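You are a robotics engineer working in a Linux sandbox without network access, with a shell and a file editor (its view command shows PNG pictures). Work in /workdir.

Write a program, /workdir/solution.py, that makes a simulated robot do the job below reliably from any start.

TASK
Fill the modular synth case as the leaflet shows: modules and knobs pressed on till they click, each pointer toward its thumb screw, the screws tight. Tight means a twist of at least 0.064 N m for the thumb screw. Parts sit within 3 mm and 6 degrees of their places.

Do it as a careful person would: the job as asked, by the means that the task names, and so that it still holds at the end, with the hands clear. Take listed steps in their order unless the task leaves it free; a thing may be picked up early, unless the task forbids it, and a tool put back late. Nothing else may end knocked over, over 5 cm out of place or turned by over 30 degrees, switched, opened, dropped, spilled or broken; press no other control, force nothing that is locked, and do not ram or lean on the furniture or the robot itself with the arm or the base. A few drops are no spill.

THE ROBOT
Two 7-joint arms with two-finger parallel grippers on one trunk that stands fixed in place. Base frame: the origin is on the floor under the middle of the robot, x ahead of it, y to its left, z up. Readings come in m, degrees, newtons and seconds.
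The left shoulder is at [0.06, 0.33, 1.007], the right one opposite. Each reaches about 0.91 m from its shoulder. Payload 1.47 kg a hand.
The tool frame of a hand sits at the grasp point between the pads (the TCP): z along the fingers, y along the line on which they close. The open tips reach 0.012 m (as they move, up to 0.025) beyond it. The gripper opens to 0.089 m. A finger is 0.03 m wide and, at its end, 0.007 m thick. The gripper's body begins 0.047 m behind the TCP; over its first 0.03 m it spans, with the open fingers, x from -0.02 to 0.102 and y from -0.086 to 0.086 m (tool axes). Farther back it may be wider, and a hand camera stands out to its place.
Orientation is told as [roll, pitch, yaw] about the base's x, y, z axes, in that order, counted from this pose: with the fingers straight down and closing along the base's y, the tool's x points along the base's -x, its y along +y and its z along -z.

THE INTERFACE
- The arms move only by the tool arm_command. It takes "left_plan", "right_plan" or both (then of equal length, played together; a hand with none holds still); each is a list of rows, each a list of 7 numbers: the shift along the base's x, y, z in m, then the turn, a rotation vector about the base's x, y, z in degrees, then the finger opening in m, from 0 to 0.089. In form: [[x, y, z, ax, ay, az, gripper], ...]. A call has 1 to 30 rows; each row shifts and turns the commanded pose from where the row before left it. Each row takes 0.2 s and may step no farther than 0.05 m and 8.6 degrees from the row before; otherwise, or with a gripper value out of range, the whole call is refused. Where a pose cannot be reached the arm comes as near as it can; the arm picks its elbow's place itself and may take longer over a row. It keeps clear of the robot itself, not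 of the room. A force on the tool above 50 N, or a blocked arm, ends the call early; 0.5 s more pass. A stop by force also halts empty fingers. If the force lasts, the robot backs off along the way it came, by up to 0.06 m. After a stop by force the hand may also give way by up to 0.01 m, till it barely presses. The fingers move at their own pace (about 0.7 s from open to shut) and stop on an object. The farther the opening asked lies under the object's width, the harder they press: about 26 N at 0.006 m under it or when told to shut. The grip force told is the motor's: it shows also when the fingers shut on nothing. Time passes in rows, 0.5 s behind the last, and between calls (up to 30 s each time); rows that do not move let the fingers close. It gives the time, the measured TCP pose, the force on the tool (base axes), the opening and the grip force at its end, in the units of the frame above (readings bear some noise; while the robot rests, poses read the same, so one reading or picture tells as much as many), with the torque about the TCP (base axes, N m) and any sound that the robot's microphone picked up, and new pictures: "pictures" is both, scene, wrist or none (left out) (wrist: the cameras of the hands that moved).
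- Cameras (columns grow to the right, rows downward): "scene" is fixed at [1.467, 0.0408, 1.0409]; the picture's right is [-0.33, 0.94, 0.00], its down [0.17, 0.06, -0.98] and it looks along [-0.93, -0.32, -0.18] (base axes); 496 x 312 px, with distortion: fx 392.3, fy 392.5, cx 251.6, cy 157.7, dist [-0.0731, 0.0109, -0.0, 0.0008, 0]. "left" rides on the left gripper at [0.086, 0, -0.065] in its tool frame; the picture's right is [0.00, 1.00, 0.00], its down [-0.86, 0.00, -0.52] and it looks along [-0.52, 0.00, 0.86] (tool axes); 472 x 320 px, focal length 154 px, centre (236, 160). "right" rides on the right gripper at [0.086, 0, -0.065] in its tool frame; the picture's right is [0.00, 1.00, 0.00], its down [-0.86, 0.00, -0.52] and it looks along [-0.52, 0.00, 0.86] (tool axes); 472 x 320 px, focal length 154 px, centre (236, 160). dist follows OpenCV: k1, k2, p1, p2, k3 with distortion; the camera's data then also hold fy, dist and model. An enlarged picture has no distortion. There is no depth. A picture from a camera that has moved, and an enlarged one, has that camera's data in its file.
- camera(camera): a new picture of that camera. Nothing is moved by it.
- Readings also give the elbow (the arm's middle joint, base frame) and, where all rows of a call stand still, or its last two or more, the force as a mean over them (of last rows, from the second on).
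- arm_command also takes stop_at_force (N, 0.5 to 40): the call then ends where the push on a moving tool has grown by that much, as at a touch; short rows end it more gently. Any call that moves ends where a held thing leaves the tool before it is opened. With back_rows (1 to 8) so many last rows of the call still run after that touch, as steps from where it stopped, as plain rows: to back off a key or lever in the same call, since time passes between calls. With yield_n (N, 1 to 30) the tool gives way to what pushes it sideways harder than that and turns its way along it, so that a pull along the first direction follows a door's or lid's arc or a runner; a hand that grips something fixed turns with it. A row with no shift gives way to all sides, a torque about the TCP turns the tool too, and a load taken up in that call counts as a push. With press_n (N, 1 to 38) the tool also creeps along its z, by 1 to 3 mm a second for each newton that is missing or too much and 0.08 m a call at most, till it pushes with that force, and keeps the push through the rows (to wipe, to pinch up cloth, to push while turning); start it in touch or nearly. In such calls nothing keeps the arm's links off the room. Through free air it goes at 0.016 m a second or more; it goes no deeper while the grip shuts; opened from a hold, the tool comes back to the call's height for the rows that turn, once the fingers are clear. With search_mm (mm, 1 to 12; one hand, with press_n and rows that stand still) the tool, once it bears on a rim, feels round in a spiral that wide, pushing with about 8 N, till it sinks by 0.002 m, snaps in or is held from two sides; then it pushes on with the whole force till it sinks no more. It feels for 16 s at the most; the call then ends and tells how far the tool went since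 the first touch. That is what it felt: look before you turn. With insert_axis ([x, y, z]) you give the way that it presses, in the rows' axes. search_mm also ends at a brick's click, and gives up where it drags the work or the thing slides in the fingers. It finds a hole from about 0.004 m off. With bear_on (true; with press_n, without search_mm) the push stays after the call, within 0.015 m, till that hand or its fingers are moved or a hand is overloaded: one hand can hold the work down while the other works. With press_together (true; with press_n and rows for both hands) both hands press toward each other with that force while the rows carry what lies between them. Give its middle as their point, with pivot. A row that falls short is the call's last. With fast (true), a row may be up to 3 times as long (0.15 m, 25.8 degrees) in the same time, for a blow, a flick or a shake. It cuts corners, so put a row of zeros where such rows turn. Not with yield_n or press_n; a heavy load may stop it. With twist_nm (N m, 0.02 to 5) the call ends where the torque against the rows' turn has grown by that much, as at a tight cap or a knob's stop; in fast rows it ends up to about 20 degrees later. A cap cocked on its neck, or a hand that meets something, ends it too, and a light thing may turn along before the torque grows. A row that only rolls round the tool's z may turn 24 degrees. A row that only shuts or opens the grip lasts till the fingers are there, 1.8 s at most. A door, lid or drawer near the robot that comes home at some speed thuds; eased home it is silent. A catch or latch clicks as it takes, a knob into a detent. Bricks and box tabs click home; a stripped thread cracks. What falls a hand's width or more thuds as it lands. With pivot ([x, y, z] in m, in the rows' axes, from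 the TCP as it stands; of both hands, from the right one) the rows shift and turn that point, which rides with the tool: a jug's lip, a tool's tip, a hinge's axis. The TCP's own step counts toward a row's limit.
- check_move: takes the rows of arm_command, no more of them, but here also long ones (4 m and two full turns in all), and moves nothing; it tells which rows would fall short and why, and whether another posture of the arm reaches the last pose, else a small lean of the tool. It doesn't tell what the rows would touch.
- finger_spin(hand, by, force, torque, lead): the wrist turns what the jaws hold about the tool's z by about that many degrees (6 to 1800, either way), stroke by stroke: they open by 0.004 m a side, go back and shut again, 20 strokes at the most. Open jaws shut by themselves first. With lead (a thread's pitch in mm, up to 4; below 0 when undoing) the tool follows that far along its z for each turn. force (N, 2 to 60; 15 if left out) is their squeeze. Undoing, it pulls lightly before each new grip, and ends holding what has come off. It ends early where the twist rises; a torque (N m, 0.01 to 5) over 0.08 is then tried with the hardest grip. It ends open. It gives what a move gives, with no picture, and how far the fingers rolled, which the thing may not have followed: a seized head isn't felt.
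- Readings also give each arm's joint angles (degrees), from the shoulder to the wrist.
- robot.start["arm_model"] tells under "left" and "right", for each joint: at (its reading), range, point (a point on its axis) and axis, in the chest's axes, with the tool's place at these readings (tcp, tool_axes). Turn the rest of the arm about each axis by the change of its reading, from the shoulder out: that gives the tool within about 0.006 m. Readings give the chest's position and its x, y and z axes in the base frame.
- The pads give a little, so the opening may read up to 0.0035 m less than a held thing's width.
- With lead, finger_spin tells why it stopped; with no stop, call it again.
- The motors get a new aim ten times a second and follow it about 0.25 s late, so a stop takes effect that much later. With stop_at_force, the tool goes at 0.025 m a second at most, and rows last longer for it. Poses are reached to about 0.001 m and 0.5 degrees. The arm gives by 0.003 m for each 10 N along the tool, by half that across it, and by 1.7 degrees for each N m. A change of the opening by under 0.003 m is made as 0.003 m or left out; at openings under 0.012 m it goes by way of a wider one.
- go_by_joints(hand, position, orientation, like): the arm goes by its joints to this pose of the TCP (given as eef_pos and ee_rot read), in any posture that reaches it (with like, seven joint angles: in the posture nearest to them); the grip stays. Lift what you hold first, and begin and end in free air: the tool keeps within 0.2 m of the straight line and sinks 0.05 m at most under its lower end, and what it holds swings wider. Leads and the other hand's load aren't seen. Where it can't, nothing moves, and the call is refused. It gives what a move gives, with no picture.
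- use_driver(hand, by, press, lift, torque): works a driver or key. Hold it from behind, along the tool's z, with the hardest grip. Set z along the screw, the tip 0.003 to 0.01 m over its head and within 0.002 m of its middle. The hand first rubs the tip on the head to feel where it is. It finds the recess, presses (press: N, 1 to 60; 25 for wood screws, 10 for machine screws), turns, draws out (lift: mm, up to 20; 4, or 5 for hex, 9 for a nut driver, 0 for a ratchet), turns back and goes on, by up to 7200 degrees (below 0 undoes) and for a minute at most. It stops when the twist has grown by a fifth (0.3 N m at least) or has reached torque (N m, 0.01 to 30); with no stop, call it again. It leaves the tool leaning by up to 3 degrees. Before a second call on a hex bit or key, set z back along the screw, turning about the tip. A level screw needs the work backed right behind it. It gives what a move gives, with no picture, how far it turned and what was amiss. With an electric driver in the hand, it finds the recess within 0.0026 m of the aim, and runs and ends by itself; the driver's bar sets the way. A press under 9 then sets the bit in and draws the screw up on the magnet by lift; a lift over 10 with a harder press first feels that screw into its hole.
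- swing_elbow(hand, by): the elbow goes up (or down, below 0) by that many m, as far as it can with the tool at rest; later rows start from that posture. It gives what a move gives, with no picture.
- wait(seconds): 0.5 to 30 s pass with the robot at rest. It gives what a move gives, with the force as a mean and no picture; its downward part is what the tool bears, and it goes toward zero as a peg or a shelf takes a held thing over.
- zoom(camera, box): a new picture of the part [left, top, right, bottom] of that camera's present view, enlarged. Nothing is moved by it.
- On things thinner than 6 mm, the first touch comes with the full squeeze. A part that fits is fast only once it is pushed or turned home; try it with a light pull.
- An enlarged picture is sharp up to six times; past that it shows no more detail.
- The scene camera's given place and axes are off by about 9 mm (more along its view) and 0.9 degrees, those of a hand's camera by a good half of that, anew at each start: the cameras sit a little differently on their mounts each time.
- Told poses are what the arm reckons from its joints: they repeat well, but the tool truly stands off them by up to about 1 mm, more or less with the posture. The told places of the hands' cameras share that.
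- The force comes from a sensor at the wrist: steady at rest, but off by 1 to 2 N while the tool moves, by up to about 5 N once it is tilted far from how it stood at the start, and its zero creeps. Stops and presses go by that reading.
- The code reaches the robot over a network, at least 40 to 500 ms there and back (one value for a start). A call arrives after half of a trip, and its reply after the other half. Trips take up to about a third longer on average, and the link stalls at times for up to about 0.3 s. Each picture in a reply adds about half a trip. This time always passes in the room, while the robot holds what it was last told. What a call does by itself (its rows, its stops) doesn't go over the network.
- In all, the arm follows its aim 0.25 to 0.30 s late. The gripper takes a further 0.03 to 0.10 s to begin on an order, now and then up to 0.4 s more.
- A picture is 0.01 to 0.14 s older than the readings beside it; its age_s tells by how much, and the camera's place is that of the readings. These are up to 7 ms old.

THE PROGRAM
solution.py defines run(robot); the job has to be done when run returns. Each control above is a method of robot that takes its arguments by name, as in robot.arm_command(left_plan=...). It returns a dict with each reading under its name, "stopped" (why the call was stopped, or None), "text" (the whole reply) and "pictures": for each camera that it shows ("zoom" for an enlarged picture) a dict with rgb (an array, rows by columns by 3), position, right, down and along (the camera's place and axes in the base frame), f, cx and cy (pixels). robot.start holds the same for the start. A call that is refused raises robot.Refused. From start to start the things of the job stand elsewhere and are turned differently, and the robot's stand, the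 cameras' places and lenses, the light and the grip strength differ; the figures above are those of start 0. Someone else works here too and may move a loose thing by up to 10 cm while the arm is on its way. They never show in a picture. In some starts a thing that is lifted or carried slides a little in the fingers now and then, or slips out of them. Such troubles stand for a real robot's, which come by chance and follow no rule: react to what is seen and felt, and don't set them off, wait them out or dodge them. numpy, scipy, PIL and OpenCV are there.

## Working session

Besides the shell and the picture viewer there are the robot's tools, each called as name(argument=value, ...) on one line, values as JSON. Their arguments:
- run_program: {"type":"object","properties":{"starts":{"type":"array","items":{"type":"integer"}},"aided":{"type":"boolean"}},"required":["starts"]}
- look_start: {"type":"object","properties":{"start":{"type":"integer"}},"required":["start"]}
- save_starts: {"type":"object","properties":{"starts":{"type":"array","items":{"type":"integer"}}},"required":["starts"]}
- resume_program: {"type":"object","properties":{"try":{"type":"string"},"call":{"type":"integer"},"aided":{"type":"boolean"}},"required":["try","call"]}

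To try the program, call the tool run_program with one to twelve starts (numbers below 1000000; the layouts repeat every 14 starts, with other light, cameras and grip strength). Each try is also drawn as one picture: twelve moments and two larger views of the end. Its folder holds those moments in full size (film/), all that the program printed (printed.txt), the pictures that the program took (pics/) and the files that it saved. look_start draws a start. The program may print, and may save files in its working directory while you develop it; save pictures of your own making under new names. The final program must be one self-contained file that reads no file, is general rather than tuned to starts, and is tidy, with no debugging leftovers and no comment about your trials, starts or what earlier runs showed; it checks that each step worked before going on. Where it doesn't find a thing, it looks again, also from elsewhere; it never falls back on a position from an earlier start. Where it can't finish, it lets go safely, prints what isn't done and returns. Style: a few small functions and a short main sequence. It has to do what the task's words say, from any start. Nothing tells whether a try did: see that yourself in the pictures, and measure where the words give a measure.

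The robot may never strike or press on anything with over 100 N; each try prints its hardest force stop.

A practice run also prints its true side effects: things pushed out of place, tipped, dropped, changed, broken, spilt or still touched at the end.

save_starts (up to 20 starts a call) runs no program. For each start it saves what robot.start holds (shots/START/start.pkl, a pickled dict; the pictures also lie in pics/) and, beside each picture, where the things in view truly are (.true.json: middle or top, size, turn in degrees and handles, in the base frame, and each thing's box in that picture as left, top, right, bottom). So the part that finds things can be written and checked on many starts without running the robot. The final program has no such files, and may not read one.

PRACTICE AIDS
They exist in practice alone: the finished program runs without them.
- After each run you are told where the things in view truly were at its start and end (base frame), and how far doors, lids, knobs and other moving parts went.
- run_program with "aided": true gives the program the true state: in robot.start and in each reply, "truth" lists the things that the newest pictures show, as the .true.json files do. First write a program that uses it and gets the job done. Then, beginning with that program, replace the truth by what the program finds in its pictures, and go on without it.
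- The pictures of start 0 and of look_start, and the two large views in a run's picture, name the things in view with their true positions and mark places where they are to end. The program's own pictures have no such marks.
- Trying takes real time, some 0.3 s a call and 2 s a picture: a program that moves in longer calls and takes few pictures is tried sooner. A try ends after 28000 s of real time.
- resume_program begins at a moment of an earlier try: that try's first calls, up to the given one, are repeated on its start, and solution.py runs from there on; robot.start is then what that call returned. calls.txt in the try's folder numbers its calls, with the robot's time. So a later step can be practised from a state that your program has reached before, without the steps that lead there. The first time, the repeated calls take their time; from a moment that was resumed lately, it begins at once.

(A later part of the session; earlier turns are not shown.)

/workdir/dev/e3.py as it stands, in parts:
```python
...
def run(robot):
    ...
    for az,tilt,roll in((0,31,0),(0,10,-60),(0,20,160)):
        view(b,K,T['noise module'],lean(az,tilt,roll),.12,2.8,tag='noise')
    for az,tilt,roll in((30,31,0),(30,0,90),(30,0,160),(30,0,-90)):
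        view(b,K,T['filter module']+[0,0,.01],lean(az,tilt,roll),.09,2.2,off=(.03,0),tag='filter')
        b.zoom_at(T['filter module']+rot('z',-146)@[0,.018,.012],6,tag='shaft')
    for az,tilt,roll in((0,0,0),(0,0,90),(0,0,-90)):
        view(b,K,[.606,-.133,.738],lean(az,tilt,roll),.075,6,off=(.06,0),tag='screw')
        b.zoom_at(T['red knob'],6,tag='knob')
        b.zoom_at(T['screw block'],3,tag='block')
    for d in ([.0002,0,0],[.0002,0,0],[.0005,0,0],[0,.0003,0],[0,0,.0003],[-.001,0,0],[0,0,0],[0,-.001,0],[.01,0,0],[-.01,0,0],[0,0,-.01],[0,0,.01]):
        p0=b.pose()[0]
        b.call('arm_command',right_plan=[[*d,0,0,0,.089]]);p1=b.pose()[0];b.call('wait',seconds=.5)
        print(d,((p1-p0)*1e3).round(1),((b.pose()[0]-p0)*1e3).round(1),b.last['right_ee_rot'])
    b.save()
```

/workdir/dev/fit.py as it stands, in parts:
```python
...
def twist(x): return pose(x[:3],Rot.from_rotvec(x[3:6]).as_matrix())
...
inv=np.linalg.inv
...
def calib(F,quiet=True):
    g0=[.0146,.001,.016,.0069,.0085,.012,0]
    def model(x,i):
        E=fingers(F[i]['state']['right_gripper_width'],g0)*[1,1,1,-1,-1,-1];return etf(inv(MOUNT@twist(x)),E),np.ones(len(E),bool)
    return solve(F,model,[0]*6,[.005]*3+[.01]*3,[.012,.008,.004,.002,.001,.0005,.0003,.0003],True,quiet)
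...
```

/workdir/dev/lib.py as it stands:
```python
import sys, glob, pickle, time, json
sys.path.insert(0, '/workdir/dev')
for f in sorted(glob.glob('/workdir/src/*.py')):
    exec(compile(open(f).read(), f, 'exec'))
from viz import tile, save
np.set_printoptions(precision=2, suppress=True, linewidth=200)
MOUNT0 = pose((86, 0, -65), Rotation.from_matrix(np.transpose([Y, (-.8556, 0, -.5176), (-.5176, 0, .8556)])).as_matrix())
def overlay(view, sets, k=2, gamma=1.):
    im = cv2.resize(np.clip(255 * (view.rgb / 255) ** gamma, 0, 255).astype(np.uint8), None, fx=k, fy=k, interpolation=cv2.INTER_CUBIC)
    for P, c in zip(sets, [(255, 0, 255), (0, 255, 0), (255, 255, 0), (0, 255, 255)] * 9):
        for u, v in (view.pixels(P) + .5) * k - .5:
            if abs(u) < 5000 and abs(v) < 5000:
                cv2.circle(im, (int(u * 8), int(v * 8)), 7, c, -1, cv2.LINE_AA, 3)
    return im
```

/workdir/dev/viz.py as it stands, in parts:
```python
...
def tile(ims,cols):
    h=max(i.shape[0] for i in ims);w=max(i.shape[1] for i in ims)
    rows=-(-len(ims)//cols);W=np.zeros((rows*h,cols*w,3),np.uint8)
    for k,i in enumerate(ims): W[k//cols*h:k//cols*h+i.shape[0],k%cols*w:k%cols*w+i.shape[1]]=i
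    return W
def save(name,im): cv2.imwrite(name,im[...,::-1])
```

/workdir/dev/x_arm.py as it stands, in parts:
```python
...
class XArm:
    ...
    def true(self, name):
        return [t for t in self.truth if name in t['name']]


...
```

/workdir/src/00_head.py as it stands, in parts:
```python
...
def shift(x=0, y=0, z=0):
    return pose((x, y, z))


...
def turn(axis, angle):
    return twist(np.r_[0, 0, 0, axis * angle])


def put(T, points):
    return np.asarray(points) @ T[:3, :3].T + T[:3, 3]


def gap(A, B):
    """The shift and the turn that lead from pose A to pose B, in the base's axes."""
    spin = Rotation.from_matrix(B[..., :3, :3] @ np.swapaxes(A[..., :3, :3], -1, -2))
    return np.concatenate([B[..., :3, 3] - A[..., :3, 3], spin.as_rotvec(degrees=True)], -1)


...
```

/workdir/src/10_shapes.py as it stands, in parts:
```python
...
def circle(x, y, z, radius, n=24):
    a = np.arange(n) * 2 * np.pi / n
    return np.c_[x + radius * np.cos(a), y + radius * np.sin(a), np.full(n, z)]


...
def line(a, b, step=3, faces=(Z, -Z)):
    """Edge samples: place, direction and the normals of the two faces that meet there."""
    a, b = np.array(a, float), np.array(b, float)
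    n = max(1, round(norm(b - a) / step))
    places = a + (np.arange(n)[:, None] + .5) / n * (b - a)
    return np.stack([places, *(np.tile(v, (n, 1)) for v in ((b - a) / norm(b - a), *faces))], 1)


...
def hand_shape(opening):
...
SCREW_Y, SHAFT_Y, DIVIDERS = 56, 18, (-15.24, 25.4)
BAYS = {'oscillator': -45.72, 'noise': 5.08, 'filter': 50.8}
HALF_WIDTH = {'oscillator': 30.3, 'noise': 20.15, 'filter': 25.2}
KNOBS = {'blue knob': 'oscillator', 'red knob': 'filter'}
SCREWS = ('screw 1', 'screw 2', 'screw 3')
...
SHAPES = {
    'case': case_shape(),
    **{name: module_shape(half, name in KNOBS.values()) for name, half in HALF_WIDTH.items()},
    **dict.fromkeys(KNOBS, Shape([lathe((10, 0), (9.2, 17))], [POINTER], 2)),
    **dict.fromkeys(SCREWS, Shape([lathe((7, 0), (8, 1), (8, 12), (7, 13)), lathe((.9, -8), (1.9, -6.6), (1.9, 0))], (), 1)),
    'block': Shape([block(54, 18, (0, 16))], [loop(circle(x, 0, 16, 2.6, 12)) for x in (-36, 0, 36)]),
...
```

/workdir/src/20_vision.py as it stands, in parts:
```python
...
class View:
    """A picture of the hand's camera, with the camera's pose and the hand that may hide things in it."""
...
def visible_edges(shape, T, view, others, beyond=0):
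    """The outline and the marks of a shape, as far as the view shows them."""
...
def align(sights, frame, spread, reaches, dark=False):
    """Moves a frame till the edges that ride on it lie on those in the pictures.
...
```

View /workdir/pics/a.png

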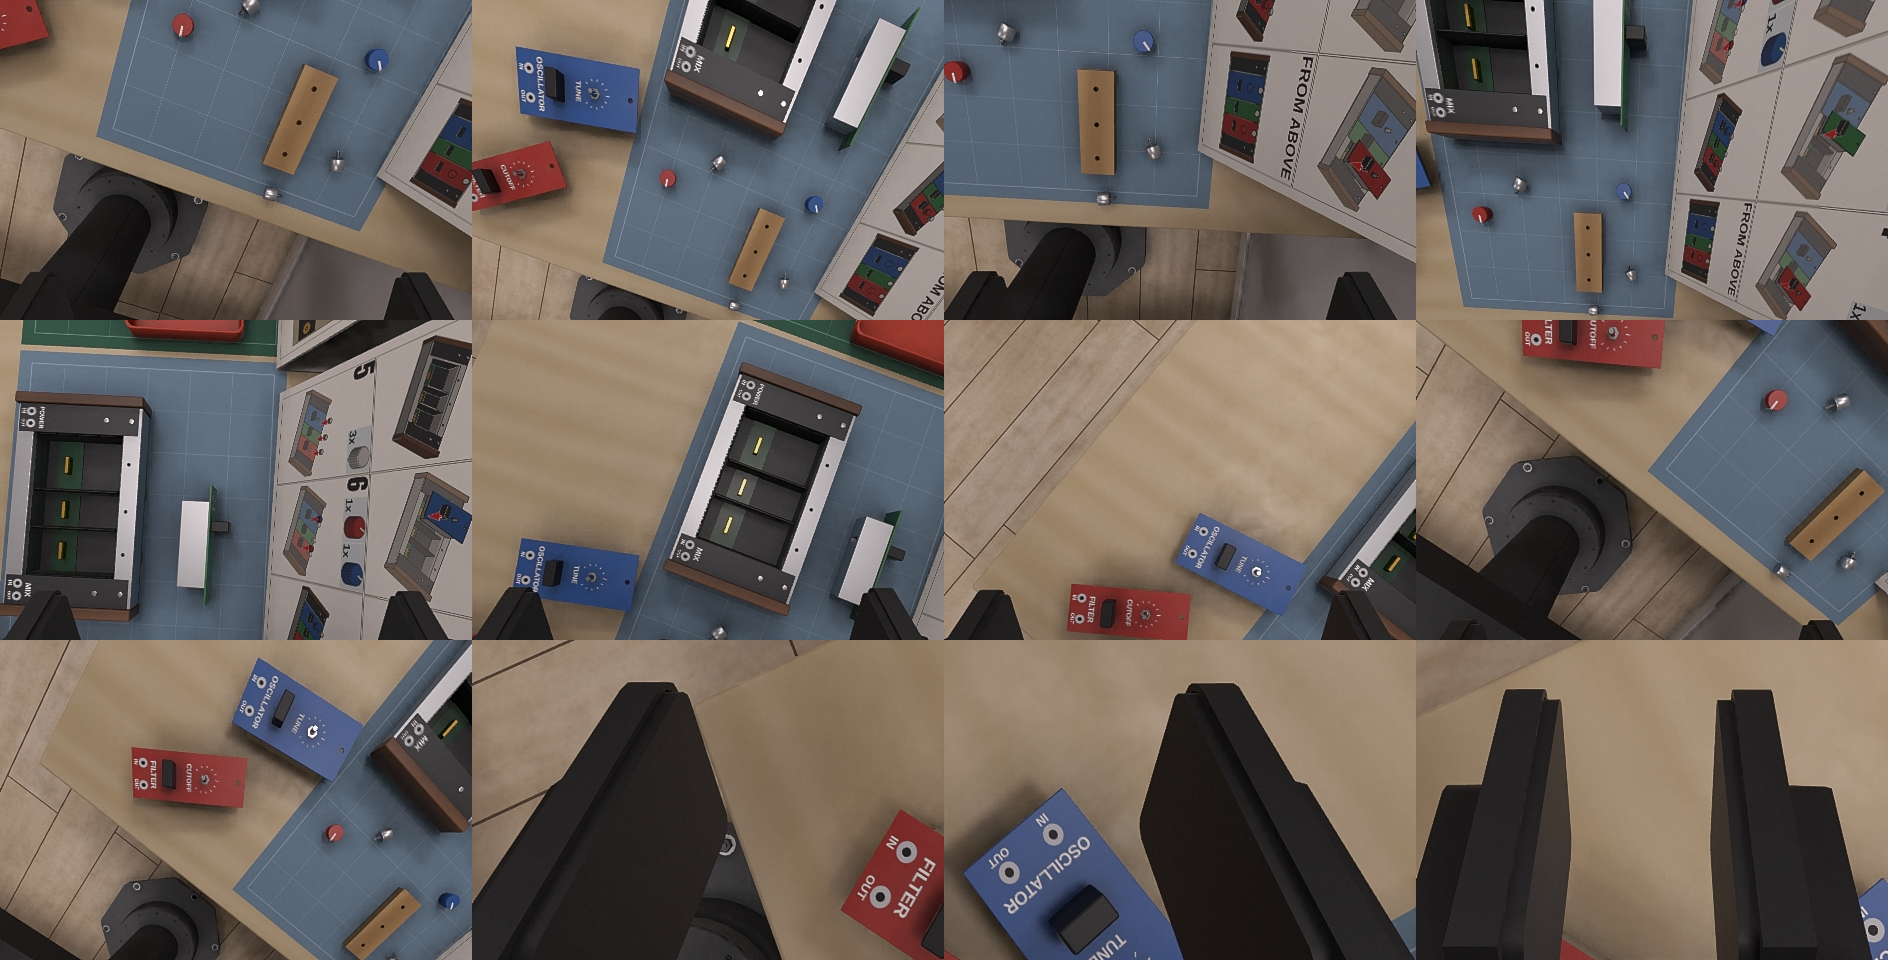

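View /workdir/pics/b.png

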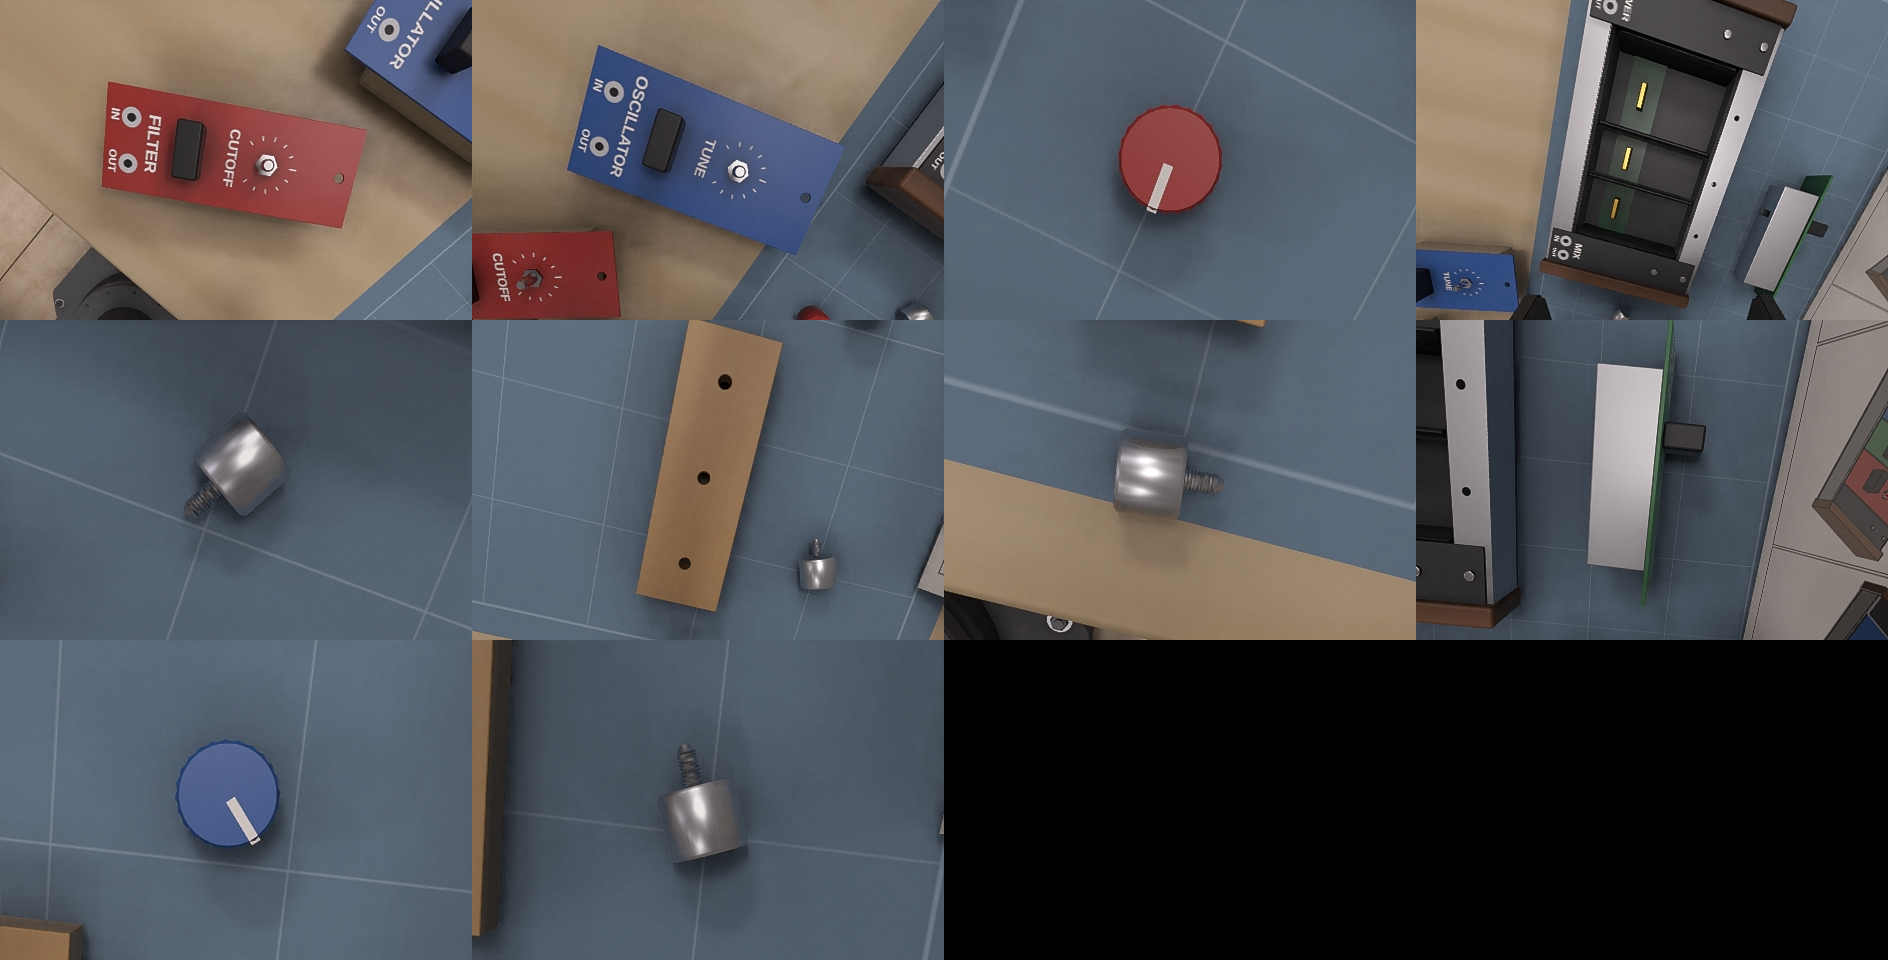

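```bash
cd /workdir && cat > dev/t.py <<'EOF'
from lib import *
import matplotlib
EOF
python dev/t.py 2>&1 | tail -1; cat > dev/data.py <<'EOF'
from lib import *
def truths(s):
    seen={}
    for c in ['scene','left','right']:
        for t in json.load(open(f'/workdir/shots/{s}/pics/000_{c}.true.json'))['things']:
            seen[(t['name'],tuple(t['centre']))]=t
    return list(seen.values())
def places_of(tr):
    P={'table':shift(z=730)};k=0
    for t in tr:
        c=np.array(t['centre'])*1000;n=t['name'];yaw=t['yaw']
        if 'leaflet' in n:
            L=shift(*c[:2],730)@turn(Z,yaw)@shift(y=-97);P['leaflet']=L@turn(X,56);P['wall']=shift(*L[:3,3])@turn(Z,180)
        elif 'case' in n: P['case']=shift(*c[:2],730)@turn(Z,yaw)
        elif n.endswith('module'):
            if t['tilt']<10: P[n.split()[0]]=shift(*c[:2],730)@turn(Z,yaw)
            else: P[n.split()[0]]=shift(*c)@turn(Z,yaw)@turn(Y,-t['tilt'])@shift(z=-26)
        elif 'knob' in n: P[n]=shift(*c[:2],730)@turn(Z,yaw)
        elif n=='thumb screw':
            k+=1;P[f'screw {k}']=shift(*c)@turn(Z,yaw)@turn(Y,90)@shift(z=-2.5)
        elif n=='screw block': P['block']=shift(*c[:2],730)@turn(Z,yaw)
    return P
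def load(s):
    f=glob.glob(f'/workdir/runs/01[23]_start{s}/log.pkl')[0]
    return pickle.load(open(f,'rb'))
def plan_image(P,extra=()):
    im=np.full((620,760,3),255,np.uint8)
    def px(p): return np.c_[240-p[:,1],980-p[:,0]].round().astype(np.int32)
    col={'case':(90,60,30),'oscillator':(0,0,255),'noise':(0,160,0),'filter':(255,0,0),'blue knob':(0,0,255),'red knob':(255,0,0),'block':(200,150,50),'leaflet':(150,150,150)}
    for r in (600,700,800): cv2.circle(im,(570,920),r,(220,220,220),1)
    cv2.line(im,(0,575),(760,575),(0,0,0),1)
    for n,T in P.items():
        if n in('table','wall'): continue
        S=SHAPES[n]
        for F,h in zip(S.frames,S.halves):
            c=put(T@F,np.array(list(product(*zip(-h,h)))))
            cv2.polylines(im,[cv2.convexHull(px(c))],True,col.get(n,(0,0,0)),1,cv2.LINE_AA)
        if n in BAYS: cv2.circle(im,tuple(px(put(T,[(0,56,32)]))[0].tolist()),3,(0,0,0),-1)
        if n=='case':
            for x in BAYS.values(): cv2.circle(im,tuple(px(put(T,[(x,56,32)]))[0].tolist()),3,(0,0,0),-1)
    return im
EOF
cat > dev/t.py <<'EOF'
from data import *
ims=[]
for s in range(14):
    P=places_of(truths(s));im=plan_image(P);cv2.putText(im,str(s),(10,40),0,1.3,(0,0,0),2);ims.append(cv2.resize(im,None,fx=.62,fy=.62,interpolation=cv2.INTER_AREA))
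    print(s,[n for n in SHAPES if n not in P])
save('pics/a.png',tile(ims,4))
EOF
python dev/t.py
```

```text
ModuleNotFoundError: No module named 'matplotlib'
0 []
1 []
2 []
3 []
4 []
5 []
6 []
7 []
8 []
9 []
10 []
11 []
12 []
13 []
```

View /workdir/pics/a.png

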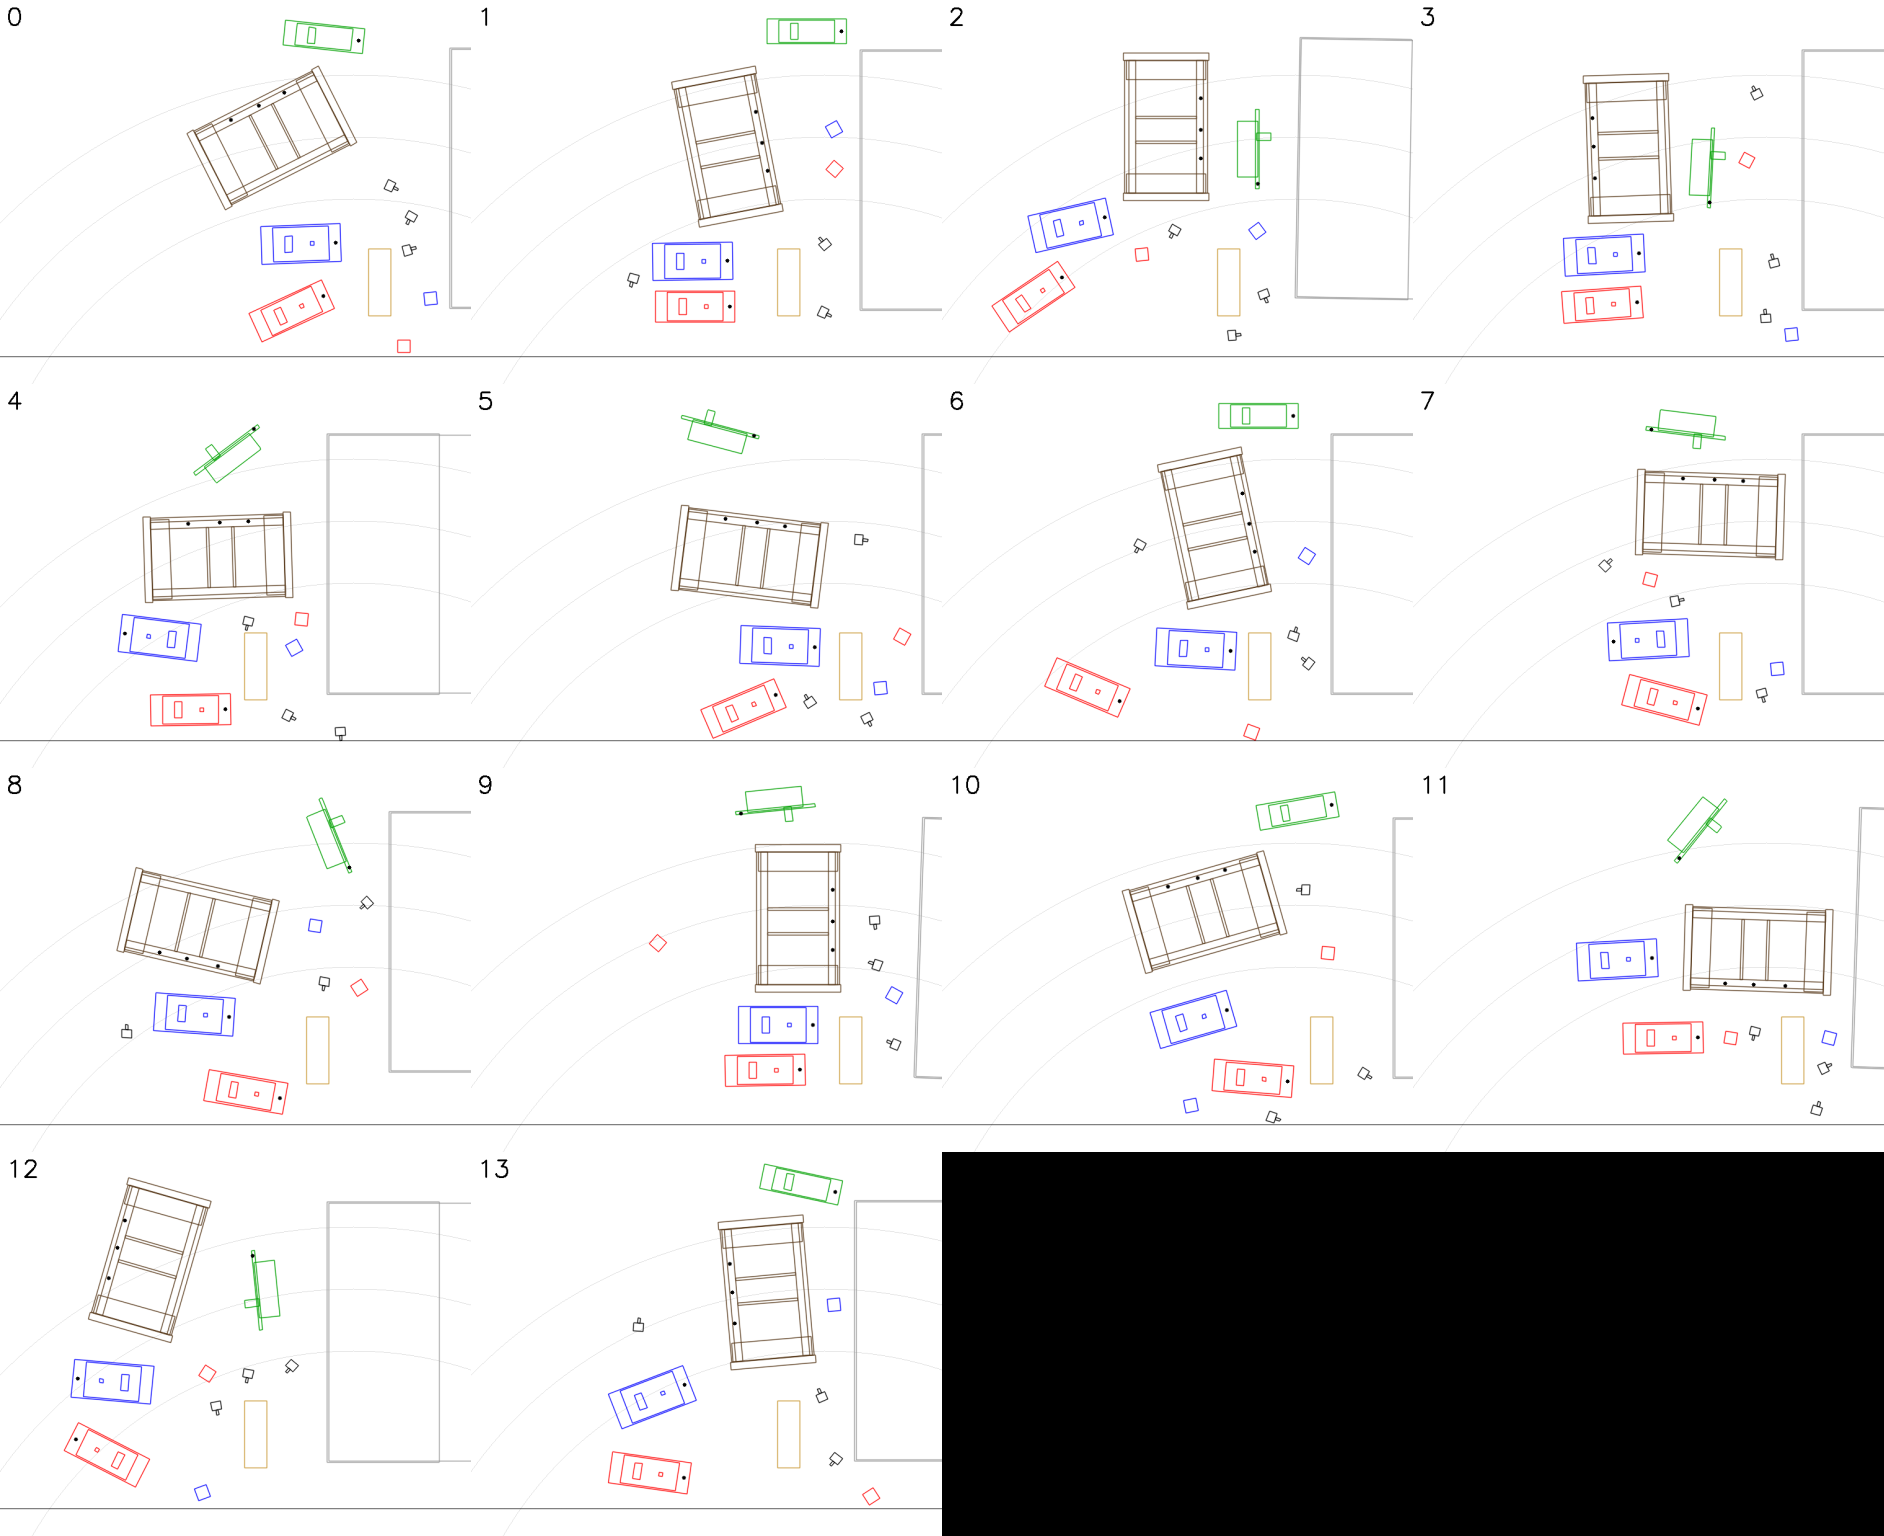

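```bash
cd /workdir && cat > dev/t.py <<'EOF'
from data import *
import fit as old
ims=[]
for s in range(13):
    D=load(s);L=[l for l in D['log'] if l['tag']=='fing']
    xo=old.calib([dict(l,state={'right_gripper_width':l['opening']/1000}) for l in L])
    Mo=MOUNT0@twist(np.r_[xo[:3]*1000,np.degrees(xo[3:])])
    views=[View(l,np.eye(4),hand_shape(l['opening'])) for l in L]
    local=inv(L[0]['mount'])
    t=time.time()
    F,share=align(lambda F:[(v,local,visible_edges(v.hand,F@local,v,[],3)) for v in views],np.eye(4),[5]*3+[.6]*3,(12,8,8,4,4,2,2,1,1,.5,.5,.3,.3),True)
    M=inv(F@local);print(s,share.round(2),gap(MOUNT0,M),gap(Mo,M),round(time.time()-t,1),[round(l['opening'],1) for l in L])
    ims.append(D['log'][1]['rgb'])
save('pics/a.png',tile(ims,4))
EOF
python dev/t.py
```

```text
0 0.78 [-5.29  2.93  6.2   0.19 -0.22 -0.21] [ 0.41 -0.35  0.56 -0.09 -0.46 -0.14] 0.1 [88.7, 88.7, 19.6]
1 0.75 [-8.29  1.1   3.88  0.12  0.17 -0.37] [-0.49 -0.02 -0.39 -0.05  0.28  0.05] 0.1 [88.8, 88.8, 20.4]
2 0.61 [-0.98  2.64  0.37  0.31  0.2  -0.13] [-0.95 -0.11 -0.76  0.09  0.51 -0.17] 0.1 [88.8, 88.8, 20.4]
3 0.73 [ 0.87  1.73 -6.87 -0.32 -0.31 -0.23] [ 0.21 -0.06  0.2  -0.02 -0.2  -0.01] 0.1 [88.9, 88.9, 19.8]
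4 0.73 [ 1.31 -1.35 -5.86 -0.08 -0.85  0.53] [ 0.29 -0.07  0.38 -0.02 -0.28 -0.03] 0.1 [88.7, 88.7, 19.6]
5 0.77 [-2.25  5.15  3.61 -0.42 -0.33  0.25] [ 0.29 -0.43  0.43 -0.13 -0.35 -0.14] 0.1 [88.8, 88.8, 19.5]
6 0.5 [ 3.78 -2.92 -4.25  0.3   0.19 -0.21] [-0.96 -0.74 -0.49 -0.04  0.34 -0.43] 0.1 [88.9, 88.9, 19.6]
7 0.75 [-5.64  3.82  0.19  0.07  0.06  0.11] [-0.1  -0.01 -0.1  -0.    0.06 -0.  ] 0.1 [88.8, 88.8, 19.6]
8 0.67 [ 0.82 -2.87  4.66  0.28  0.13  0.06] [ 0.   -0.5   0.19 -0.09 -0.15 -0.22] 0.1 [88.9, 88.9, 19.6]
9 0.58 [11.93 -1.16 -2.43 -0.14  0.03  0.3 ] [-0.2  -0.07 -0.08  0.04  0.02 -0.08] 0.1 [88.8, 88.8, 19.5]
10 0.51 [-1.75 -2.48  0.65 -0.58  0.72 -0.28] [-1.27 -1.19 -0.58 -0.38  0.56 -0.44] 0.1 [88.8, 88.8, 19.5]
11 0.72 [ 2.46  3.09  0.75 -0.18  0.27 -0.14] [-0.08 -0.07 -0.07 -0.04  0.02 -0.01] 0.1 [88.8, 88.8, 20.4]
12 0.7 [ 3.47 -2.47  1.75 -0.15 -0.19 -0.17] [-0.04  0.   -0.04  0.    0.01 -0.  ] 0.1 [88.7, 88.7, 19.6]
```

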